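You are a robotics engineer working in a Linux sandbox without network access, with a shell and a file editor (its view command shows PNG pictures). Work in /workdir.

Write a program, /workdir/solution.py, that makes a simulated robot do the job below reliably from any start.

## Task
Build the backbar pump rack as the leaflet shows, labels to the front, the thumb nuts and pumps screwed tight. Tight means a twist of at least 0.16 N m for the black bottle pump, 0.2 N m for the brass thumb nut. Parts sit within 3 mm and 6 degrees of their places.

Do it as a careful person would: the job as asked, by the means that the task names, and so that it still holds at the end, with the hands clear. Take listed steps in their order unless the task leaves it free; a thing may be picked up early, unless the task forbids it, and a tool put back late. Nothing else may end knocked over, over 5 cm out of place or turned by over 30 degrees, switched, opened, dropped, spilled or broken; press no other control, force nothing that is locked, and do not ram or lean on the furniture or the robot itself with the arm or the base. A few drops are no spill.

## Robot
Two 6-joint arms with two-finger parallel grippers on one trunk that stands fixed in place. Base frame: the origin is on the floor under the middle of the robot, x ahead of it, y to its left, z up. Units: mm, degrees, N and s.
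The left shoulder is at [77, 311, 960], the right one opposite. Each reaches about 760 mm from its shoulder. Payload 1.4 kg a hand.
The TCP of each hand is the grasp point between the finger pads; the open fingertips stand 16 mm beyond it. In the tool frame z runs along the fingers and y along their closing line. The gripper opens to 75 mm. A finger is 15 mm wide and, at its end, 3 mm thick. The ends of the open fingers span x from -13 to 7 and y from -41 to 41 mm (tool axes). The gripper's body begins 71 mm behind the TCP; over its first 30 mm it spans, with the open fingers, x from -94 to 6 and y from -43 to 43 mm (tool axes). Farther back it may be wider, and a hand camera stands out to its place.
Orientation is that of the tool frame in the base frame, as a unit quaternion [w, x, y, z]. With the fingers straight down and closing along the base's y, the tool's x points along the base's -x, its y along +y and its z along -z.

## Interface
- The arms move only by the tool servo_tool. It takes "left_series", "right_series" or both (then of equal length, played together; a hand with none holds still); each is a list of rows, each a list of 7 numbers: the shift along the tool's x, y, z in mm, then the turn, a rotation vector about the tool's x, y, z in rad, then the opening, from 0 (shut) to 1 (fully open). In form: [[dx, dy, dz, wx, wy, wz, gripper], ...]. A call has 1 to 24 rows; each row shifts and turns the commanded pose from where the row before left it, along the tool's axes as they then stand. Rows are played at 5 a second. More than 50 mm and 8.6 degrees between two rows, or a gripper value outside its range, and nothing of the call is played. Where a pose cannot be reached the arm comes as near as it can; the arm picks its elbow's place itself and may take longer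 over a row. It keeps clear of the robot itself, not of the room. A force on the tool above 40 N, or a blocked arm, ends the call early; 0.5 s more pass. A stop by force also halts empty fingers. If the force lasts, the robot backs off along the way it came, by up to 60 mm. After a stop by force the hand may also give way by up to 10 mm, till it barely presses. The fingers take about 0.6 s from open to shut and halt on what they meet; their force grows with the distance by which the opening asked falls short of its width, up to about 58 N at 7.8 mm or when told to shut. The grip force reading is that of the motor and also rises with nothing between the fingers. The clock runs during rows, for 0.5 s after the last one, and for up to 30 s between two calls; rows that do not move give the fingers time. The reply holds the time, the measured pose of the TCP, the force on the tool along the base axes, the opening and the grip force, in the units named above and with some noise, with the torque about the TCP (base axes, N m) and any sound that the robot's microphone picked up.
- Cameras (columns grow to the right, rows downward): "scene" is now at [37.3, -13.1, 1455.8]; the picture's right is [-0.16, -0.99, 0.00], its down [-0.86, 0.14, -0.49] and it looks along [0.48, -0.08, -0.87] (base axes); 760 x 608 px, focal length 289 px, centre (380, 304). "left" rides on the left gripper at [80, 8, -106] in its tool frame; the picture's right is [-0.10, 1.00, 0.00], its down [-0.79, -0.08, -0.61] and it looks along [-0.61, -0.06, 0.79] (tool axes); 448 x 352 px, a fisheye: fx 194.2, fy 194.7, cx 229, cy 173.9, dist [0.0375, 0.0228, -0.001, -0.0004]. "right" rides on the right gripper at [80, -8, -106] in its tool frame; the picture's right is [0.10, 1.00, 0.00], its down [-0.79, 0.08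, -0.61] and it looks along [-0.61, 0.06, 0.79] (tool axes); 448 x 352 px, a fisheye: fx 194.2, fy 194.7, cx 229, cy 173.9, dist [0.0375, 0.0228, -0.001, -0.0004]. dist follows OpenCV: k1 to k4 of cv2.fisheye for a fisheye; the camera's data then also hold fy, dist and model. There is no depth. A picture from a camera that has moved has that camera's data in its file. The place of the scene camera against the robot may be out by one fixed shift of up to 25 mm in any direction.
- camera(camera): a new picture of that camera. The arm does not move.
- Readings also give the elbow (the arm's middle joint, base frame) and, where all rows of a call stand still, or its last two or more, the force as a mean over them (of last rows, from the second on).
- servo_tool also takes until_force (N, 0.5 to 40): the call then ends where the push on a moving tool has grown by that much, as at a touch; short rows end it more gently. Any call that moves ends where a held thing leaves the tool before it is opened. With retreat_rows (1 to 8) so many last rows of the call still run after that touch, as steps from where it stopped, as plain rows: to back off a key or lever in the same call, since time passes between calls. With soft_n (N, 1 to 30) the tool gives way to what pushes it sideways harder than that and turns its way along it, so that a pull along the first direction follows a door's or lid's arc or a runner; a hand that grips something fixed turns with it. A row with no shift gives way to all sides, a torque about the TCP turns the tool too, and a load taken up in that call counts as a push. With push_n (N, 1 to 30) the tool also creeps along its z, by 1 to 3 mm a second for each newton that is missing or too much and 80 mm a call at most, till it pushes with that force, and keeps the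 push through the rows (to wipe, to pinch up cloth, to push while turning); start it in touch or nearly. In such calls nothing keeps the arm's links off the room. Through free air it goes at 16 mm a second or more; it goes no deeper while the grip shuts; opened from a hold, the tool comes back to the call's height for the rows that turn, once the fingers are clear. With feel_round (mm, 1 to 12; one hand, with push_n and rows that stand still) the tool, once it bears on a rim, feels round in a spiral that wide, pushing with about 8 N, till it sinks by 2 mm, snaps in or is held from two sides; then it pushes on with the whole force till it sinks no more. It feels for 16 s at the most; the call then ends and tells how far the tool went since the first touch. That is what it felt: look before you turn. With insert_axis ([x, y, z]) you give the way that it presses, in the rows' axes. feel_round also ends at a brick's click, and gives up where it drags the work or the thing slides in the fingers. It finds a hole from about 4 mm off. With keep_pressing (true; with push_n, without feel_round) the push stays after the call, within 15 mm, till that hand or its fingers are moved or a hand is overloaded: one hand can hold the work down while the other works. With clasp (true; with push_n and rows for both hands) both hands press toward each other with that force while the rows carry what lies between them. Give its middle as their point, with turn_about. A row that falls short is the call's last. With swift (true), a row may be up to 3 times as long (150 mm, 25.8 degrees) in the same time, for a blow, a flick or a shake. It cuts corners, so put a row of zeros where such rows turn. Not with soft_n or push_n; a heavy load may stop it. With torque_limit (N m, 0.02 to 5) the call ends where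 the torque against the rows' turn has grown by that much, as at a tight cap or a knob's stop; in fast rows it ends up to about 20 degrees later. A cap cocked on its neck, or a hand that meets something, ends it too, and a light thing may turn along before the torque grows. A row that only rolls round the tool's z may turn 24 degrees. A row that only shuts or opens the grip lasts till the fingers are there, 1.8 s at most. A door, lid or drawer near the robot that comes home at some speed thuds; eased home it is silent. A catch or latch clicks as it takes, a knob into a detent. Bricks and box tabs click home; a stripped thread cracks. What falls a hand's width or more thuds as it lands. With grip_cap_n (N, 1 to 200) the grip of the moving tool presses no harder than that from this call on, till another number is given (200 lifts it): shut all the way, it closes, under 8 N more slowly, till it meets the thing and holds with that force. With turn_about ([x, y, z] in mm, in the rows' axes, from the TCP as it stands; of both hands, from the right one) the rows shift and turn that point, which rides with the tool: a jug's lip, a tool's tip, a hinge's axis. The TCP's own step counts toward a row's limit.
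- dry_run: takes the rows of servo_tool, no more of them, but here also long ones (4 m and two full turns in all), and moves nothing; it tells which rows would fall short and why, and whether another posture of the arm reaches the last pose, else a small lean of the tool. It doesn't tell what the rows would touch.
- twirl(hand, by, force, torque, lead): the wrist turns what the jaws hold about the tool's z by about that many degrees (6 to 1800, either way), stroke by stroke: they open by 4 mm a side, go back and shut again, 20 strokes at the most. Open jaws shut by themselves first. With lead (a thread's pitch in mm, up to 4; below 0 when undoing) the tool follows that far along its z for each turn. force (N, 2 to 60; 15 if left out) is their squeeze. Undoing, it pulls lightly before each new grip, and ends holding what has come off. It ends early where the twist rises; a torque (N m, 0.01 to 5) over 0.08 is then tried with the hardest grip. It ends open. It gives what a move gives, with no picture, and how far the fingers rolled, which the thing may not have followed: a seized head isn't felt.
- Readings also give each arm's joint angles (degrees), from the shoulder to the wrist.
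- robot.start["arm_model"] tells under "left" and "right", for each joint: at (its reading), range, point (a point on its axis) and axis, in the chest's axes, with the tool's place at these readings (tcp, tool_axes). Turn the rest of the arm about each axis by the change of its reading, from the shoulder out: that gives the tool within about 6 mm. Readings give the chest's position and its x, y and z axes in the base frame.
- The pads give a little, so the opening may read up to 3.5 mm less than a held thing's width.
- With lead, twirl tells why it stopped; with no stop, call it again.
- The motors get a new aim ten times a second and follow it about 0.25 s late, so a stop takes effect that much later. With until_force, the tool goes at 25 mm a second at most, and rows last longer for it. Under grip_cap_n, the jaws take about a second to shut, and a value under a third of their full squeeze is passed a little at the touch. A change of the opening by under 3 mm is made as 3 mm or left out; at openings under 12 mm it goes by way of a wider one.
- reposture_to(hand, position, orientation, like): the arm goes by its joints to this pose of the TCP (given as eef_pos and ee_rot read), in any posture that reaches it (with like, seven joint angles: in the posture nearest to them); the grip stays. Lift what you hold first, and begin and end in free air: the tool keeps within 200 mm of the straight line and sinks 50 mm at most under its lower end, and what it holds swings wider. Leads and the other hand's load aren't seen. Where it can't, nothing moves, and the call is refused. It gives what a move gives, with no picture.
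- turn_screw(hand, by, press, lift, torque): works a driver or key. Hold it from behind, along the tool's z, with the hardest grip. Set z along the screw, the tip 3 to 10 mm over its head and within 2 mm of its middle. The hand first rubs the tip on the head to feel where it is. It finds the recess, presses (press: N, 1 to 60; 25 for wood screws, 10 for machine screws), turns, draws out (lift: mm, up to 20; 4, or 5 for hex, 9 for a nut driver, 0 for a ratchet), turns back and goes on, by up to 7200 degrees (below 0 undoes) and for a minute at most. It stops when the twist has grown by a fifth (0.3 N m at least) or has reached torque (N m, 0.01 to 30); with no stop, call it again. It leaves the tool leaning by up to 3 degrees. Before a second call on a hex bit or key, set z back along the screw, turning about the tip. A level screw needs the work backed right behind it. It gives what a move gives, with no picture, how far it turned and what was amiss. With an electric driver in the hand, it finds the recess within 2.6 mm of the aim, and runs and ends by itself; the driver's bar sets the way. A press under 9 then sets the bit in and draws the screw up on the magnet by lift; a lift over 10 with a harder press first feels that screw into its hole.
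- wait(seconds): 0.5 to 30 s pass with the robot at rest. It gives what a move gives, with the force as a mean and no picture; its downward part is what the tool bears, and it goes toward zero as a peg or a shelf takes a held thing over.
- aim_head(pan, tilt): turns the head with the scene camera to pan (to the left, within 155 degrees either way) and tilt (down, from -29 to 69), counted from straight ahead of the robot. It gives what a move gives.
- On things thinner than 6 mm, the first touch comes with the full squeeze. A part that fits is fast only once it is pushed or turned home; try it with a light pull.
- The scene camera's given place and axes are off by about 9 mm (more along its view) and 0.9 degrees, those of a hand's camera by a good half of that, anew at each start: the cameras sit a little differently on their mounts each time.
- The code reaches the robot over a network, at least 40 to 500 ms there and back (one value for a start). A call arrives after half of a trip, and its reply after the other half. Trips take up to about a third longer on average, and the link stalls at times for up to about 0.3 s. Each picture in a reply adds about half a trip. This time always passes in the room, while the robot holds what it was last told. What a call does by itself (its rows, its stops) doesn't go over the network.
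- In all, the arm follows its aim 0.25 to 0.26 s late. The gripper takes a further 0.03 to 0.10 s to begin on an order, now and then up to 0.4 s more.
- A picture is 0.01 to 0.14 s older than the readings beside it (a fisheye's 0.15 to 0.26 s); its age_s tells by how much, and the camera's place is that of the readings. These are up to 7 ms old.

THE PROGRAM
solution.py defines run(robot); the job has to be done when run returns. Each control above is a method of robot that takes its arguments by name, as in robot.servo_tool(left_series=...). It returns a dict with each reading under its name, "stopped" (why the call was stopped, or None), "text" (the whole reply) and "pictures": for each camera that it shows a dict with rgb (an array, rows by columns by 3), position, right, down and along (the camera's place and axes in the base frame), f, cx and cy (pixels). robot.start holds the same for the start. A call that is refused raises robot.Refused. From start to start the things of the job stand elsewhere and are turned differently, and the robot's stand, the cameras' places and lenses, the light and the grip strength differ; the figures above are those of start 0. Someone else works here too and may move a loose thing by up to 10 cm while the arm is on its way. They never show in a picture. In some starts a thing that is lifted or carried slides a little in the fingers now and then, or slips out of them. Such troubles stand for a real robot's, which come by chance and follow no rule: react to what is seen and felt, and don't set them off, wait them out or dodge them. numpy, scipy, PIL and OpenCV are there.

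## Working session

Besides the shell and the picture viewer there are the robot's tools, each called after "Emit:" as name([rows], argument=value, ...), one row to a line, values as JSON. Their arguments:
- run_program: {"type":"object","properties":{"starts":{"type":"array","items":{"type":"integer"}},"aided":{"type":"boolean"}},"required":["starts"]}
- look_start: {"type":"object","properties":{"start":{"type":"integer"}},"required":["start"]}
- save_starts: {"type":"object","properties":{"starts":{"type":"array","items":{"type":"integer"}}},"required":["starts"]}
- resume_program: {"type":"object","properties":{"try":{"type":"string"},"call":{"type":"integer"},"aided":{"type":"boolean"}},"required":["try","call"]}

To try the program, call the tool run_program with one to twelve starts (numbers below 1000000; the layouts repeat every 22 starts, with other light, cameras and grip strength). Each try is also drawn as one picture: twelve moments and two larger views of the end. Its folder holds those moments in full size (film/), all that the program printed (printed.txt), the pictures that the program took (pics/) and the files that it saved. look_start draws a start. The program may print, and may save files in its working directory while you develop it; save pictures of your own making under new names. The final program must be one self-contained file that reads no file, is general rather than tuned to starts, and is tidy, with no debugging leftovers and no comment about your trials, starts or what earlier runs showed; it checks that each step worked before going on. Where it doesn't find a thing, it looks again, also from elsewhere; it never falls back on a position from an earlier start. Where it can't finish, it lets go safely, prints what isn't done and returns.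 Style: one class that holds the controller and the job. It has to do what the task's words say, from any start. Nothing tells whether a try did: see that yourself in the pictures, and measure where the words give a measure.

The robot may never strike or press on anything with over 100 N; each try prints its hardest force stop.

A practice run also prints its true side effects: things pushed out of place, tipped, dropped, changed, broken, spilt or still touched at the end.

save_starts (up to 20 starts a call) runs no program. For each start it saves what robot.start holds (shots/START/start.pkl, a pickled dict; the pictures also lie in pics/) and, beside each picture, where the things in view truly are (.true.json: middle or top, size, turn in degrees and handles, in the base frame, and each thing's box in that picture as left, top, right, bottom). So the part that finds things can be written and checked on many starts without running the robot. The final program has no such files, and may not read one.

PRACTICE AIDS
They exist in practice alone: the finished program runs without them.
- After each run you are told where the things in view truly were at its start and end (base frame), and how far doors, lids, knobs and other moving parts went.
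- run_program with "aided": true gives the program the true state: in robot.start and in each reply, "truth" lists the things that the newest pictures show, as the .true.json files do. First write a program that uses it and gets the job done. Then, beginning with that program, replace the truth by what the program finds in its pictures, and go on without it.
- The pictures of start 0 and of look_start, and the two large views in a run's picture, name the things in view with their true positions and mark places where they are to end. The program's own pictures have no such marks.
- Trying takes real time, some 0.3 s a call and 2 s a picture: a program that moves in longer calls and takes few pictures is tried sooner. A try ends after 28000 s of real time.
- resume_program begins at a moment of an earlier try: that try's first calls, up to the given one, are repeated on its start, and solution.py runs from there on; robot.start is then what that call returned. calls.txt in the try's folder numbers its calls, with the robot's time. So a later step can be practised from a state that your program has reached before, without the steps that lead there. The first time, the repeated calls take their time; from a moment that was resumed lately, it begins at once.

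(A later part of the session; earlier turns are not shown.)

```bash
cd /workdir && cat src/40_fitting* src/42_fallen*
```

```text
# ------------------------------------------------------------------ fitting shapes to pictures

BLOOM = 0.58  # pixels by which a bright face eats into a black one


def ramp(value, start, end):
    return np.clip((value - start) / (end - start), 0, 1)


def likeness(rgb, colour):
    """How well pixels go with a colour, from 0 to 1."""
    red, green, blue = np.moveaxis(np.log(rgb.astype(np.float32) + 6), -1, 0)
    warm, cool = red - green, blue - green
    if colour == "purple":
        return ramp(cool, -0.05, 0.25) * ramp(warm, 0.08, 0.22)
    if colour == "green":
        return ramp(warm, 0.0, -0.25) * ramp(cool, -0.1, -0.25)
    if colour == "orange":
        lit = ramp(np.exp(red) - np.exp(blue), 105, 135) * ramp(np.exp(red) - np.exp(green), 40, 58)
        return np.maximum(lit, ramp(warm - cool, 0.72, 1.0) * ramp(warm, 0.27, 0.35))
    if colour == "tan":
        return ramp(warm - cool, 0.4, 0.68)
    if colour == "brass":
        return np.maximum(ramp(cool + 1.5 * warm, -0.1, -0.3) * ramp(warm, -0.15, -0.05), 0.5 * ramp(green, 5.4, 5.5))
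    if colour == "wood":
        return ramp(warm - cool, 0.25, 0.45)
    grey = ramp(np.hypot(warm, cool), 0.3, 0.17)
    if colour == "black":
        return ramp(green, 4.9, 4.4) * np.maximum(grey, ramp(green, 4.1, 3.6))
    return grey * (ramp(green, 4.3, 4.9) if colour == "white" else ramp(green, 3.7, 4.2))


def hidden(points, eye, planes, own=False):
    """Whether solids lie between points and the eye; own solids don't hide what lies in them."""
    if not len(planes) or not len(points):
        return np.zeros(len(points), bool)
    flat = planes.reshape(-1, 4).astype(np.float32)
    outside = points.astype(np.float32) @ flat[:, :3].T - flat[:, 3]
    rate = unit(eye - points).astype(np.float32) @ flat[:, :3].T
    meet = (-outside / np.where(np.abs(rate) < 1e-6, 1e-6, rate)).reshape(len(points), *planes.shape[:2])
    entering = (rate <= -1e-6).reshape(meet.shape)
    enter, leave = np.where(entering, meet, -1e6).max(2), np.where(entering, 1e6, meet).min(2)
    distance = np.linalg.norm(eye - points, axis=1, keepdims=True)
    return np.any((enter < leave) & ((enter if own else leave) > 0.8) & (enter < distance) & (leave < distance), 1)


def contour(part, view, blockers):
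    """The part's edges that the view should show: points, pixels, outward pixel normals, pixels per mm."""
    samples, eye = part.shape.samples, view.pose[:3, 3]
    direction, face, other = (samples[:, i:i + 3] @ part.pose[:3, :3].T for i in (3, 6, 9))
    axis, radius = apply(part.pose, samples[:, :3]), samples[:, 12]
    out = unit(np.cross(direction, eye - axis))
    out *= np.where(np.sum(out * (face * (radius[:, None] >= 0) + other), 1, keepdims=True) < 0, -1, 1)
    facing = [np.sum(f * unit(eye - axis - radius[:, None] * f), 1) for f in (face, other)]
    shows = np.select([radius > 0, radius < 0], [facing[0] * facing[1] <= 0, facing[0] > 0.25], np.maximum(*facing) > 0.05)
    slope = np.clip(radius / np.linalg.norm(np.cross(direction, eye - axis), axis=1), 0, 0.9)[:, None]
    toward = unit(eye - axis - direction * np.sum(direction * (eye - axis), 1, keepdims=True))
    points = axis + radius[:, None] * (out * np.sqrt(1 - slope ** 2) + toward * slope)
    pixels = view.project(points)
    index = np.flatnonzero(shows & view.inside(pixels))
    index = index[~hidden(points[index], eye, part.planes(-0.3), own=True)]
    others = [b.planes(-0.3) for b in blockers if b is not part] + [view.blind]
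    index = index[~hidden(points[index], eye, np.concatenate(others))]
    points, pixels = points[index], pixels[index]
    motion = np.stack([view.project(points + 0.05 * e) - pixels for e in np.eye(3)], -1) / 0.05
    along = np.einsum("nij,nj->ni", motion, direction[index])
    normal = unit(along[:, ::-1] * [1, -1])
    gain = np.einsum("ni,nij->nj", normal, motion)
    sign = np.where(np.sum(gain * out[index], 1, keepdims=True) < 0, -1, 1)
    return index, points, pixels, normal * sign, gain * sign


def edge_strength(view, pixels, normal, reach, colour):
    """How much of an edge there is at half-pixel steps across each sample."""
    steps = np.arange(-2 * reach - 4, 2 * reach + 5)[None, :, None] / 2
    across = (pixels[:, None] + steps * normal[:, None]).astype(np.float32)
    along = (normal[:, None, ::-1] * [1, -1]).astype(np.float32)
    rgb = view.rgb.astype(np.float32)
    profile = sum(cv2.remap(rgb, across + k * along, None, cv2.INTER_CUBIC, borderMode=cv2.BORDER_REPLICATE)
                  for k in (-1.1, 0, 1.1)).clip(0) / 3
    slope = 2 * np.sqrt(np.mean(ndimage.gaussian_filter1d(profile, 1.1, axis=1, order=1) ** 2, 2))[:, 4:-4]
    peak = np.ones(slope.shape, bool)
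    peak[:, [0, -1]] = False
    peak[:, 1:-1] = (slope[:, 1:-1] >= slope[:, :-2]) & (slope[:, 1:-1] > slope[:, 2:])
    before, after = np.roll(slope, 1, 1), np.roll(slope, -1, 1)
    place = steps[:, 4:-4, 0] + 0.25 * (before - after) / np.minimum(before + after - 2 * slope, -1e-6)
    light = profile.mean(2) + 1
    place += BLOOM * (light[:, 7:-1] - light[:, 1:-7]) / (light[:, 7:-1] + light[:, 1:-7])
    gate = likeness(profile, "tan" if colour == "orange" else colour) if colour else np.ones(light.shape)
    gate = (0.15 + 0.85 * np.maximum(gate[:, 1:-7], gate[:, 2:-6])) * view.inside(across[:, 4:-4])
    return np.where(peak, place, 0), peak * gate * slope ** 2 / (slope ** 2 + 7 ** 2) * (slope > 2.5)


def fit(loose, parts, views, blockers=(), rounds=3):
    """Moves what is loose till the parts' edges lie on those in the views.

    loose lists groups as (parts or views, the frame they move in, spread of that twist).
    Gives for each part the share and the number of its samples that were found, and the twists' doubt.
    """
    spread = np.concatenate([group[2] for group in loose]) + 1e-4
    state, random = np.zeros(len(spread)), np.random.default_rng(0)
    for stage in range(rounds):
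        sights = [(part, view, *contour(part, view, list(parts) + list(blockers))) for part in parts for view in views]
        sights = [s for s in sights if len(s[2])]
        if not sights:
            return np.zeros(len(parts)), np.zeros(len(parts)), spread
        slope = np.concatenate([np.hstack([
            (any(part is m for m in members) - any(view is m for m in members))
            * np.c_[gain @ frame[:3, :3], np.radians(np.cross(points - frame[:3, 3], gain)) @ frame[:3, :3]]
            for members, frame, _ in loose]) for part, view, _, points, _, _, gain in sights])
        width = np.percentile(np.linalg.norm(slope * spread, axis=1), 80) if stage == 0 else 0
        reach = int(np.clip(2.5 * width + 3, 3 if stage > 1 else 5, 40))
        place, strength = map(np.concatenate, zip(*[
            edge_strength(view, pixels, normal, reach, part.shape.colour) for part, view, _, _, pixels, normal, _ in sights]))
        step = search(slope, strength, spread, width, random) if width > 0.8 else np.zeros(len(spread))
        for blur in (1.2, 1.0, 0.8, 0.6, 0.5, 0.5):
            miss = place - (slope @ step)[:, None]
            belief = strength * np.exp(-0.5 * (miss / blur) ** 2)
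            best = belief.argmax(1)[:, None]
            weight, miss = (np.take_along_axis(a, best, 1)[:, 0] for a in (belief, miss))
            normal = slope.T @ (weight[:, None] * slope) + np.diag(spread ** -2)
            step += np.linalg.solve(normal, slope.T @ (weight * miss) - (state + step) / spread ** 2)
        state += step
        for (members, frame, _), twist in zip(loose, step.reshape(-1, 6)):
            for member in members:
                member.pose = frame @ from_twist(twist) @ inverse(frame) @ member.pose
    owner = np.concatenate([np.full(len(s[2]), [p is s[0] for p in parts].index(True)) for s in sights])
    found = np.bincount(owner, (strength * (np.abs(place - (slope @ step)[:, None]) < 0.9)).max(1), len(parts))
    return found / np.maximum(np.bincount(owner, minlength=len(parts)), 1), found, np.sqrt(np.diag(np.linalg.inv(normal)))


def search(slope, strength, spread, width, random):
    """The step that puts most samples on edges, by drawing ever closer round the best so far."""
    rows = random.permutation(len(slope))[:400]
    slope, strength, middle = slope[rows], strength[rows], strength.shape[1] // 2
    steps, scale = random.normal(size=(1500, len(spread))) * spread, 1.0
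    while True:
        blur = max(0.7, 0.3 * width * scale)
        table = strength.copy()
        for k in range(1, int(5 * blur)):
            near = strength[:, k:], strength[:, :-k]
            for into, source in zip((table[:, :-k], table[:, k:]), near):
                np.maximum(into, source * np.exp(-0.125 * (k / blur) ** 2), out=into)
        table[:, [0, -1]] = table.mean(1, keepdims=True)
        column = np.clip(np.rint(2 * steps @ slope.T).astype(int) + middle, 0, 2 * middle)
        score = table[np.arange(len(rows)), column].sum(1) - np.sum((steps / spread) ** 2, 1) * len(rows) / 400
        best = steps[np.argsort(-score)[:25]]
        if width * scale < 0.5:
            return best[0]
        scale *= 0.55
        steps = np.r_[best, np.repeat(best, 24, 0) + random.normal(size=(600, len(spread))) * spread * scale * 0.5]


@functools.cache
def template(shape):
    """Points within a shape, and points in a band round it, by which to know it from above."""
    if shape is SHAPES["rack"]:
        along, across = np.linspace(-128, 128, 14), np.linspace(-68, 68, 7)
        return grid(across, along, 8), np.r_[grid(across, (-146, 146), 8), grid((-88, 110), along, 8)]
    if shape is SHAPES["leaflet"]:
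        tip, heights = turn(1, LEAFLET_LEAN), (30, 90, 150, 280)
        return (apply(tip, grid(0, np.linspace(-198, 198, 9), heights)),
                apply(tip, np.r_[grid(0, (-224, 224), heights), grid(0, np.linspace(-198, 198, 6), 325)]))
    random = np.random.default_rng(0)
    bounds = shape.bounds[shape.bounds[:, 1, 2] > 1]
    low, high = bounds[:, 0].min(0), bounds[:, 1].max(0)
    flat = high[2] < 30
    points = random.uniform(low - [10, 10, 0], high + [10, 10, 0], (6000, 3))
    points[:, 2] = min(high[2], 12) - 1 if flat else np.clip(np.round(points[:, 2] / 15) * 15, 15, high[2] - 4)
    outside = (points @ shape.solids[..., :3].transpose(0, 2, 1) - shape.solids[:, None, :, 3]).max(2).min(0)
    within = np.all((points[:, :2] > low[:2]) & (points[:, :2] < high[:2]), 1)
    return points[within if flat else outside < 0][:80], points[~within & (outside > 3)][:80]


def guesses(views, shape, height, known, middle, reach, yaws, count=4, cell=4):
    """The likeliest upright poses of a shape at a height, by its colour in what the known parts leave of the views."""
    inner, outer = (points + height * Z for points in template(shape))
    margin = int(np.linalg.norm(np.r_[inner, outer][:, :2], axis=1).max() / cell) + 2
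    size = (2 * np.asarray(reach) / cell).astype(int) + 1
    xs, ys = (middle[i] - reach[i] + cell * np.arange(-margin, size[i] + margin) for i in (0, 1))
    masks = [(likeness(view.rgb, shape.colour), view.open_sight(known)) for view in views]

    @functools.cache
    def level(z):
        cells = np.stack(np.broadcast_arrays(xs[:, None], ys, z), -1).astype(np.float32)
        total, weights = 0.01, 0.1
        for view, (like, clear) in zip(views, masks):
            pixels = view.project(cells).astype(np.float32)
            weight = cv2.remap(clear, pixels, None, cv2.INTER_NEAREST) * 1e5 / np.sum((cells - view.pose[:3, 3]) ** 2, -1)
            total, weights = total + weight * cv2.remap(like, pixels, None, cv2.INTER_LINEAR), weights + weight
        return (total / weights).astype(np.float32)

    def mean_at(points):
        cells = np.rint(points[:, :2] / cell).astype(int) + margin
        return sum(level(round(z))[i:i + size[0], j:j + size[1]] for (i, j), z in zip(cells, points[:, 2])) / len(points)

    score = np.array([mean_at(apply(turn(2, yaw), inner)) - mean_at(apply(turn(2, yaw), outer)) for yaw in yaws])
    found, apart = [], int(24 / cell)
    for _ in range(count):
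        k, i, j = np.unravel_index(score.argmax(), score.shape)
        found.append((score[k, i, j], flat_pose(xs[i + margin], ys[j + margin], height, yaws[k])))
        score[:, max(i - apart, 0):i + apart + 1, max(j - apart, 0):j + apart + 1] = -1
    return found



# ------------------------------------------------------------------ finding parts that lie anyhow

class Field:
    """Values in the cells of a box."""

    def __init__(self, low, high, cell, value=0.0):
        self.low, self.cell = np.asarray(low, float), cell
        self.points = np.stack(np.meshgrid(*map(np.arange, low, high, [cell] * 3), indexing="ij"), -1).astype(np.float32)
        self.values = np.full(self.points.shape[:3], value, np.float32)

    def index(self, points):
        return np.rint((points - self.low) / self.cell).astype(int).clip(0, np.subtract(self.values.shape, 1))

    def at(self, points):
        return self.values[tuple(np.moveaxis(self.index(points), -1, 0))]


def room_field(parts, low, high, enough):
    """How far each cell of a box is from the parts, up to what is enough."""
    field = Field(low, high, 4, enough)
    for part in parts:
        for wire, planes in zip(part.shape.wires, part.planes()):
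            corners = apply(part.pose, wire)
            box = tuple(map(slice, field.index(corners.min(0) - enough), field.index(corners.max(0) + enough) + 1))
            field.values[box] = np.minimum(field.values[box], (field.points[box] @ planes[:, :3].T - planes[:, 3]).max(-1))
    return field


def depth_map(view, planes):
    """How far each pixel's ray goes before it meets a solid."""
    height, width = view.rgb.shape[:2]
    pixels = np.stack(np.meshgrid(np.arange(2, width, 4), np.arange(2, height, 4)), -1)
    rays, depth = view.bearings(pixels) @ view.pose[:3, :3].T, np.full(pixels.shape[:2], 2000.0)
    for solid in planes:
        rate = rays @ solid[:, :3].T + 1e-9
        meet = (solid[:, 3] - solid[:, :3] @ view.pose[:3, 3]) / rate
        enter, leave = np.where(rate < 0, meet, 0).max(-1), np.where(rate > 0, meet, 2000).min(-1)
        depth = np.where(enter < leave, np.minimum(depth, enter), depth)
    return cv2.resize(depth.astype(np.float32), (width, height), interpolation=cv2.INTER_NEAREST)


def colour_mask(rgb, colour):
    """The likeness of pixels to a colour; on bottles and tags the print counts as that colour."""
    like = likeness(rgb, colour).astype(np.float32)
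    if colour in COLOURS:
        within = np.zeros_like(like)
        for outline in cv2.findContours((like > 0.5).astype(np.uint8), cv2.RETR_EXTERNAL, cv2.CHAIN_APPROX_SIMPLE)[0]:
            cv2.fillConvexPoly(within, cv2.convexHull(outline), 1)
        like = np.maximum(like, within * cv2.dilate(likeness(rgb, "white").astype(np.float32), np.ones((3, 3))))
    return like


def colour_field(views, colour, known, low, high, cell):
    """How well each cell of a box goes with a colour, in those views in which known parts don't hide or mimic it."""
    field, planes = Field(low, high, cell), np.concatenate([part.planes() for part in known])
    alike = [part for part in known if part.shape.colour == colour or {colour, part.shape.colour} == {"grey", "white"}]
    points, total, weights = field.points.reshape(len(field.points), -1, 3), 0.2, 0.6
    for view in views:
        pixels, distance = view.project(points).astype(np.float32), np.linalg.norm(points - view.pose[:3, 3], axis=-1)
        sight = cv2.remap(view.open_sight(alike) * depth_map(view, planes), pixels, None, cv2.INTER_NEAREST)
        seen = (distance < sight) & (points[..., 2] > 0)
        total, weights = total + seen * cv2.remap(colour_mask(view.rgb, colour), pixels, None, cv2.INTER_LINEAR), weights + seen
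    field.values[:] = (total / weights).reshape(field.values.shape) ** 2
    return field


@functools.cache
def shell(shape):
    """Points within a shape, but not in its trim, and points in a layer round it."""
    own = shape.bounds[:, 1, 2] > (1 if shape.trim else -np.inf)
    solids, low, high = shape.solids[own], shape.bounds[own, 0].min(0), shape.bounds[own, 1].max(0)
    points = np.random.default_rng(0).uniform(low - 10, high + 10, (8000, 3))
    outside = (points @ solids[..., :3].transpose(0, 2, 1) - solids[:, None, :, 3]).max(2).min(0)
    beyond = np.any((points < low) | (points > high), 1) | (shape is not SHAPES["pan"])
    return points[outside < 0][:100], points[beyond & (outside > 3) & (outside < 10)][:140]


def contrast(shape, fields, poses):
    """How much more of its colours there is within a shape than round it, at each pose; it can't float or sink in."""
    def layer(shape):
        inner, outer = (fields[shape.colour].at(apply(poses, points)).mean(-1) for points in shell(shape))
        return inner - outer

    gap = fields["room"].at(apply(poses, shell(shape)[0])).min(-1)
    return layer(shape) + (0.6 * layer(shape.trim) if shape.trim else 0) - 0.02 * (np.abs(gap - 2) - 5).clip(0)


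def random_turns(random, count, spread):
    turns = np.tile(np.eye(4), (count, 1, 1))
    turns[:, :3, :3] = Rotation.from_rotvec(random.normal(size=(count, 3)) * spread, degrees=True).as_matrix()
    return turns


def likely_poses(shape, fields, rests, each):
    """So many poses for each way of resting, or of leaning near it, at which a shape stands out by its colours."""
    random, field, inner = np.random.default_rng(0), fields[shape.colour], shell(shape)[0]
    odds = (field.values - ndimage.uniform_filter(field.values, int(80 / field.cell))).clip(0).ravel().astype(float) ** 4 + 1e-12
    size, found = np.ptp(shape.skin, axis=0).max(), []
    for rest in rests:
        poses = turn(2, random.uniform(0, 360, 8000)) @ random_turns(random, 8000, 12) @ rest
        anchors = field.points.reshape(-1, 3)[random.choice(len(odds), 8000, p=odds / odds.sum())]
        poses[:, :3, 3] += anchors - np.einsum("nij,nj->ni", poses[:, :3], np.c_[random.choice(inner, 8000), np.ones(8000)])
        for pose in poses[np.argsort(-contrast(shape, fields, poses))[:each]]:
            for scale in np.geomspace(1, 0.15, 10):
                middle = shift(*apply(pose, inner.mean(0)))
                moves = shift(*random.normal(size=(3, 200)) * 5 * scale) @ random_turns(random, 200, (5 + 400 / size) * scale)
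                trials = np.r_[[pose], middle @ moves @ inverse(middle) @ pose]
                scores = contrast(shape, fields, trials)
                pose = trials[scores.argmax()]
            found.append((scores.max(), pose))
    return sorted(found, key=lambda pair: -pair[0])


def colour_shown(part, view):
    """The share of a held part's outline that its colour fills, as far as the gripper lets it be seen."""
    points = apply(part.pose, shell(part.shape)[0])
    pixels = view.project(points[~hidden(points, view.pose[:3, 3], view.blind)])
    likes = colour_mask(view.rgb, part.shape.colour)[tuple(np.rint(pixels[view.inside(pixels)]).astype(int).T[::-1])]
    return (likes.sum() + 5) / (len(likes) + 5)


def print_shown(part, views, blockers):
    """Above 0 where the views show a part's print where it should be, below 0 where they don't, and 0 if they can't tell."""
    if not part.shape.printed:
        return 0.0
    *patches, least = part.shape.printed
    planes, paleness, weights = np.concatenate([p.planes() for p in blockers]), [least], [1e-12]
    for view, face in itertools.product(views, part.pose @ EITHER_WAY):
        printed, plain = (apply(face, points) for points in patches)
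        if unit(view.pose[:3, 3] - printed.mean(0)) @ face[:3, 0] < -0.3:
            covers = np.r_[planes, view.blind]
            shown = [view.project(p[~hidden(p, view.pose[:3, 3], covers, own=True) & view.inside(view.project(p))]) for p in (printed, plain)]
            if min(map(len, shown)) > len(printed) / 2:
                levels = [np.log(view.rgb[tuple(np.rint(pixels).astype(int).T[::-1])].min(1) + 10.0).mean() for pixels in shown]
                paleness.append(levels[0] - levels[1])
                weights.append(np.linalg.norm(view.pose[:3, 3] - printed.mean(0)) ** -3)
    return np.average(np.subtract(paleness, least), weights=weights)


EITHER_WAY = turn(2, np.array([0, 180]))
SIX_WAYS = np.r_[turn(1, np.array([0, 90, 180, 270])), turn(0, np.array([90, 270]))]
```

```bash
cd /workdir && cat src/45_grips* src/60_survey*
```

```text
# ------------------------------------------------------------------ how parts are handled

PAD = np.array([0, 0, 8.0])  # the middle of the fingers' pads; a tilted finger ends about 10 lower
TILTS, ALL_TILTS, ROUND = np.r_[-25, np.arange(15, 86, 5.0)], np.arange(-180, 180, 10.0), np.arange(-180, 180, 7.5)


# A point of a part for the middle of the pads, the azimuths of the tool, the part's width there, how much
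# wider the fingers open, a penalty, by how much the whole hand leans about the part's y, and how far the
# pads go past the point.
Hold = collections.namedtuple("Hold", "point azimuths width play penalty lean past", defaults=(0, 0, 0))


class Handling:
    """The grips for a kind of part, and the heights by which it is taken and put.

    lift takes the part clear of where it lies, depth is the way from the mouth of its place to its seat, and
    slack its room in that mouth. over is the height of what else it passes above the mouth, tail how far it
    reaches below its origin, fall how far above its seat it may be let go, and aside how far it has to be
    drawn back for the camera to see past it. short is by how much it is aimed short of its place, and
    slide how far it may slide in the fingers. A part with a thread has a torque, a pitch and so many turns.
    relay is the handling by which it is left somewhere for a new grip, upright or in one of its other rests.
    twins are the turns that leave its outline as it is.
    """

    def __init__(self, shape, holds, lift, depth, slack, force, tilt=42, stands=True, over=0.0, tail=0.0,
                 topples=False, fall=4.0, aside=0.0, short=0.4, slide=7.0, torque=None, pitch=0, turns=0, relay_holds=(), rests=(), twins=()):
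        self.shape, self.lift, self.depth, self.slack, self.force, self.stands = SHAPES[shape], lift, depth, slack, force, stands
        self.over, self.tail, self.fall, self.aside, self.short, self.slide = over, tail, fall, aside, short, slide
        self.torque, self.pitch, self.turns, self.topples = torque, pitch, turns, topples
        self.rests, self.twins = np.array([np.eye(4), *rests]), np.array([np.eye(4), *twins])
        relay = self.relay = copy.copy(self)
        relay.depth, relay.over, relay.slack, relay.fall, relay.torque = 0, 0, 2, 7, None
        self.set_grips(holds, TILTS, ((TILTS - tilt) / 17) ** 2)
        relay.set_grips([hold._replace(azimuths=[a for a in hold.azimuths if a % 15 == 0]) for hold in (*holds, *relay_holds)],
                        ALL_TILTS, np.minimum(((ALL_TILTS - tilt) / 17) ** 2, 4))

    def set_grips(self, holds, tilts, costs):
        rows = np.array([(*hold.point, azimuth, tilt, cost, *hold[2:])
                         for hold in holds for azimuth in hold.azimuths for tilt, cost in zip(tilts, costs)])
        x, y, z, azimuths, tilts, costs, self.widths, plays, penalties, leans, past = rows.T
        self.grips = shift(x, y, z) @ turn(1, leans) @ turn(2, azimuths) @ shift(past) @ pointing(0, tilts) @ shift(*-PAD)
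        self.openings, self.penalties = self.widths + plays, penalties + costs

    def closing(self):
        """For each grip, whether the gripper keeps clear of the part till it closes."""
        def gap(grip, opening):
            gripper = Part("gripper", gripper_shape(round(opening)), np.eye(4))
            return clearance([gripper], [grip], [Part("load", self.shape, np.eye(4))], floor=False)[0]

        return np.array([gap(grip, width + 4) > 0.5 and gap(grip, opening) > 0.5
                         for grip, width, opening in zip(self.grips, self.widths, self.openings)])

    def from_above(self, pose):
        """For each grip, whether it can close on the part at a pose, from above and with a fairly level closing line."""
        back, across, along = (pose[2, :3] @ self.grips[:, :3, :3]).T
        return self.closing & (back < 0.75) & (np.abs(across) < 0.85) & (along < 0)

    def rise(self, pose):
        """How far up the part has to go from a pose to be free."""
        return self.lift + self.tail * upright(pose)


def lying(height, middle, rolls):
    """Rests with a part's axis level at a height, rolled about it."""
    return shift(z=height) @ turn(1, 90) @ turn(2, np.array(rolls, float)) @ shift(z=-middle)


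def flipped(height, *axes):
    return [shift(z=height / 2) @ turn(axis, 180) @ shift(z=-height / 2) for axis in axes]


ALONG, SQUARE = (-90, 90), (-180, -90, 0, 90)
HANDLING = {
    "bottle": Handling("green bottle", [Hold((0, 0, 112), ROUND, 23, 22, past=4), Hold((0, 0, 112), ROUND, 23, 9, 6, past=4)],
                       30, BLOCK_TOP - BASE_TOP, 1.5, 45, fall=8, rests=lying(23.2, 58, SQUARE), twins=[turn(2, 90)],
                       relay_holds=[Hold((0, 0, z), SQUARE, 46.4, play, abs(z - 55) / 8 - play / 3 - past / 3, past=past)
                                    for z in (20, 40, 60, 80) for play, past in ((9, 2), (18, 2), (9, -13))]
                       + [Hold((0, 0, 112), ROUND, 23, 9, 10, past=-3)]),
    "keeper": Handling("keeper", [Hold((0, y, z - abs(lean) / 7), ALONG, 40, 12, abs(y) / 25 + abs(lean) / 10 + 3 * (z - 7.2), lean)
                                  for y in (-108, -36, 0, 36, 108) for lean in (-15, -8, 0, 8, 15) for z in (7.2, 11)[:1 + (lean == 0)]],
                       25, STUD_TOP - POST_TOP, 1.1, 50, tilt=35, stands=False,
                       over=BASE_TOP + NECK_TOP - STUD_TOP, fall=7, aside=65, twins=flipped(PLATE, 1)),
    "nut": Handling("nut", [Hold((0, 0, 12.5), ROUND, 25.5, 16)], 25, STUD_TOP - POST_TOP - PLATE, 1.0, 50, stands=False,
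                    short=1.1, slide=3.5, torque=0.32, pitch=1, turns=6.3, rests=[*flipped(13, 1), *lying(12.7, 9, ROUND[::4])],
                    relay_holds=[Hold((0, 0, z), ROUND, 25.5, play, 5 - play / 3) for z in (1.9, 9) for play in (7, 14)]),
    "pump": Handling("pump", [Hold((0, 0, 13.2), ROUND, 32, 16)], 12, NECK_TOP - COLLAR_SEAT, 1.2, 45, stands=False, tail=TUBE,
                     short=0.7, torque=0.27, pitch=3, turns=3, rests=lying(16, -10, (-120, 120)),
                     relay_holds=[Hold((0, 0, 13.2), ROUND, 32, 7, 4), Hold((0, 0, 38), ROUND, 22.6, 12, 4)]
                     + [Hold((0, 0, z), ROUND, 4.6, 14, 4) for z in (-40, -80)]),
    "pan": Handling("pan", [Hold((0, side * 98.5, 14.7), (0, 180), 2.5, 9, 3) for side in (-1, 1)]
                    + [Hold((side * 23.2, y, 14.7), ALONG, 2.5, 9, abs(y) / 40) for side in (-1, 1) for y in (-60, -30, 0, 30, 60)]
                    + [Hold((0, y, 14.7), ALONG, 49, 9, abs(y) / 40 - 2) for y in (-70, -40, 0, 40, 70)], 25, 9, 1.7, 40,
                    fall=3, twins=flipped(15.6, 1)),
    "grate": Handling("grate", [Hold((0, 0, 22.5), ROUND, 12.4, 16)], 25, 13.6, 1.7, 40),
    "tag": Handling("green tag", [Hold((0, 0, 27), (0, 180), 50, 12), Hold((0, 0, 27), ALONG, 5, 12, 5),
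                                  Hold((0, 0, 27), (0, 180), 50, 12, 6, past=-7.6)],
                    25, RAIL_TOP - BASE_TOP, 0.8, 25, stands=False, topples=True, rests=lying(2.3, 18, (0, 180)), twins=flipped(36, 0),
                    relay_holds=[Hold((x, 0, z), (0, 180), 50, 12, 1) for x in (-8.7, 0, 8.7) for z in (12, 24)]
                    + [Hold((x, y, 18), ALONG, 36, 12, 2, 90) for x in (-8.7, 8.7) for y in (-12, 12)]),
}


def kind_of(name):
    return next(kind for kind in HANDLING if kind in name)


FIRST_TWIST = 45.0  # by which a thread is started
RELAY_COST = 6.0  # what one more change of grip takes from a plan's worth
GRAZING_COST = 20.0  # and what it takes if a finger may brush something
STEP = 7.5  # between the grips round a part
RAISED = shift(z=8)  # open fingers go round a part this much higher, over its neighbours
JITTER = (0.25, 0.25, 0.25, 0.05, 0.05, 0.05)  # how far one picture's camera may be from where it is reckoned
PLAY = (0.3, 0.3, 0.1, 0.05, 0.05, 0.15)  # how far a part may have shifted in the rack since the last picture
Plan = collections.namedtuple("Plan", "name hand grip width opening goal worth")


def copy_of(part):
    return Part(part.name, part.shape, part.pose)


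def landing_spots(how):
    """Where to try a part, ahead of and beside the middle of its place, the likeliest first.

    The camera judges distance worst, and a part that is pressed on a rim slides ahead by itself.
    """
    spots = grid(1.3 * np.arange(-3, 4), 1.0 * np.arange(-2, 3)) * max(how.slack, 1)
    spots = spots[np.argsort(np.linalg.norm(spots / [1.7, 1], axis=1) + 0.01 * spots[:, 0])]
    return np.r_[spots[:1], spots[:5], spots[:19]] - [how.short, 0]


def nozzle_zone(tool):
    """The angles from straight ahead between which a pump's nozzle is in the way of a closing finger."""
    return 1.37 * (180 - lean_of(tool)) - 14, 150


def first_grip(tools, pump):
    """The first of some tool poses, but for the last, at which the fingers close clear of a pump's nozzle."""
    ahead, (low, high) = (inverse(pump) @ tools[:-1])[:, :3, 2], nozzle_zone(tools[0])
    angle = np.abs(np.degrees(np.arctan2(ahead[:, 1], -ahead[:, 0])))
    return np.minimum(angle - low, high - angle).clip(0).argmin()


def assembly_steps():
    """For each step of the leaflet: the like parts that will do, the part that takes one, and its seats on that."""
    row, any_way = list(zip(COLOURS, (PITCH, 0, -PITCH))), turn(2, np.arange(0, 360, 30))
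    rolled = np.concatenate([shift(POCKET_X, 0, POST_TOP + roll / 4) @ turn(1, -roll) @ EITHER_WAY for roll in (0, 6)])
    return [*(([f"{colour} bottle"], "rack", shift(POCKET_X, y, BASE_TOP) @ EITHER_WAY) for colour, y in row),
            (["keeper"], "rack", rolled),
            *((["nut 1", "nut 2"], "rack", shift(POCKET_X, y, POST_TOP + PLATE) @ any_way) for y in (POST_Y, -POST_Y)),
            *((["pump 1", "pump 2", "pump 3"], f"{COLOURS[i]} bottle", shift(z=COLLAR_SEAT)[None]) for i in (2, 1, 0)),
            (["pan"], "rack", shift(PAN_X, 0, BASE_TOP) @ EITHER_WAY),
            (["grate"], "pan", shift(z=2) @ EITHER_WAY),
            *(([f"{colour} tag"], "rack", shift(SLOT_X, y, BASE_TOP) @ EITHER_WAY) for colour, y in row)]


    # -------------------------------------------------------------- finding things

    def reframe(self, pose, views):
        """Makes a pose the origin."""
        for hand in SIDE:
            self.base[hand] = inverse(pose) @ self.base[hand]
        for thing in list(views) + list(self.parts.values()):
            thing.pose = inverse(pose) @ thing.pose

    def others(self, *names):
        return [part for name, part in self.parts.items() if name not in names]

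    def blockers(self, *names):
        """What may hide the named parts."""
        return self.others(*names) + [TABLE]

    def find(self, name, views, height=0.0, middle=(40, 0), reach=(280, 440), yaws=None, least=0.0):
        """Looks for a part that stands upright at a height, wherever no other part is."""
        shape, others = SHAPES[name.rstrip(" 123")], self.blockers(name)
        length, width = np.ptp(shape.skin, axis=0)[[1, 0]]
        yaws = np.arange(0, 180, 4 if length > 100 else 15 if length > 1.5 * width else 22.5) if yaws is None else yaws
        known = [part for part in others if part.shape.colour]
        best, most = None, least
        for score, pose in guesses(views, shape, height, known, middle, reach, yaws):
            part = Part(name, shape, pose)
            (share,), (count,), _ = fit([([part], pose, [3, 3, 1, 0, 0, 2 + 400 / length])], [part], views, others)
            core = apply(part.pose, template(shape)[0])
            free = all(depth_in(core, other.planes()) > -1 for other in known)
            if free and score > 0.08 and share > 0.18 and score * share > most:
                best, most = part, score * share
        if best is None:
            raise Trouble(f"the {name} is not in sight")
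        self.parts[name] = best
        self.say("found", name, most, to_twist(best.pose))
        best.pose = flat_pose(*best.pose[:3, 3], wrap(yaw_of(best.pose), 180))
        if "bottle" in name or "pump" in name:
            self.find_turn(best, views, np.arange(0, 180 if "bottle" in name else 360, 22.5))
            self.find_print(best, views)
        return best

    def find_turn(self, part, views, turns):
        """Tries turns of a part about its axis, for its label or its nozzle, and keeps the best."""
        trials = [Part(part.name, part.shape, pose) for pose in part.pose @ turn(2, turns)]
        spread, others = [1, 1, 0.5, 0, 0, 7.5], self.blockers(part.name)
        fits = [fit([([trial], trial.pose, spread)], [trial], views, others, 2) for trial in trials]
        score = [count[0] * share[0] for share, count, _ in fits]
        part.pose = trials[np.argmax(score)].pose

    def find_print(self, part, views):
        """Of the poses that share a part's outline, takes that in which its print shows, or else the one right way up."""
        def worth(pose):
            return print_shown(Part(part.name, part.shape, pose), views, self.blockers(part.name)) + 0.02 * pose[2, 2]

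        part.pose = max(part.pose @ HANDLING[kind_of(part.name)].twins, key=worth)

    def scene_view(self):
        view = View(self.robot.camera(camera="scene")["pictures"]["scene"])
        view.pose = self.base["left"] @ view.pose
        return view

    def set_support(self, name, carried, views):
        """Puts the stand or the holder under the row of three that it carries."""
        row = np.array([self.parts[n].pose[:2, 3] for n in carried])
        along = np.linalg.svd(row - row.mean(0))[2][0]
        pose = flat_pose(*row.mean(0), 0, wrap(np.degrees(np.arctan2(along[1], along[0])) - 90 * (name == "holder"), 180))
        self.parts[name] = Part(name, SHAPES[name], pose)

    def survey(self):
        for hand in SIDE:
            self.swing(hand, PARKED)
        self.resync(hand)
        scene = self.scene_view()
        score, pose = guesses([scene], SHAPES["rack"], 0, [], (500, 0), (300, 600), np.arange(-60, 61, 5), 1, 6)[0]
        self.reframe(pose, [])
        tours = {hand: self.take_tour(hand) for hand in SIDE}
        for hand in SIDE:
            self.find_mount(hand, tours[hand])
        views = tours["left"] + tours["right"]
        self.calibrate(views)
        for aside in (8, -8):
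            with contextlib.suppress(Trouble):
                return self.find_all(views)
            views += [view for hand in SIDE for view in self.take_tour(hand, aside)]
        self.find_all(views)

    def find_all(self, views):
        rack = Part("rack", SHAPES["rack"], guesses(views, SHAPES["rack"], 0, [], (0, 0), (70, 70), np.arange(-12, 13, 2), 1)[0][1])
        for spread in ([5, 5, 7, 0.5, 0.7, 1.5], [1, 1, 1, 0.5, 0.5, 0.5]):
            share = fit([([rack], rack.pose, spread)], [rack], views)[0][0]
        self.say("rack", share)
        if share < 0.4:
            raise Trouble("the rack is not in sight")
        self.parts = {"rack": rack, "deck": Part("deck", SHAPES["deck"], self.base["right"])}
        self.reframe(rack.pose, views)
        self.find("leaflet", views, 0, (150, 0), (60, 120), np.arange(-12, 13, 3))
        pumps, tags = [f"pump {n}" for n in (1, 2, 3)], [f"{colour} tag" for colour in COLOURS]
        for name in pumps:
            self.find(name, views, STAND_TOP, yaws=np.arange(0, 360, 45))
        self.set_support("stand", pumps, views)
        for colour in COLOURS:
            self.find(f"{colour} bottle", views, yaws=np.arange(0, 90, 22.5))
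        keeper = self.find("keeper", views, REST_TOP)
        self.parts["rest"] = Part("rest", SHAPES["rest"], keeper.pose @ shift(z=-REST_TOP))
        for name in ("pan", "grate"):
            self.find(name, views)
        for name in tags:
            self.find(name, views, HOLDER_FLOOR)
        self.set_support("holder", tags, views)
        holder = self.parts["holder"]
        fit([([holder], holder.pose, [2, 2, 0.5, 0, 0, 1.5])], [holder], views, self.blockers("holder"))
        for name in tags:
            slot = np.round(apply(inverse(holder.pose), self.parts[name].pose[:3, 3])[1] / PITCH)
            self.parts[name].pose = holder.pose @ shift(0, slot * PITCH, HOLDER_FLOOR)
        for name in ("nut 1", "nut 2"):
            self.find(name, views, yaws=[0])
        for name, part in self.parts.items():
            if name not in ("rest", "rack", "deck", *tags):
                fit([([part], part.pose, [1.5, 1.5, 1, 0, 0, 2])], [part], views, self.blockers(name))
        self.mark_area()

    def mark_area(self):
        """Notes the corners of that part of the table over which the parts are spread."""
        points = np.concatenate([apply(part.pose, part.shape.skin) for part in self.others("leaflet", "deck")])
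        self.area = np.array([points.min(0)[:2], points.max(0)[:2]])

    def say(self, *words):
        pass
```

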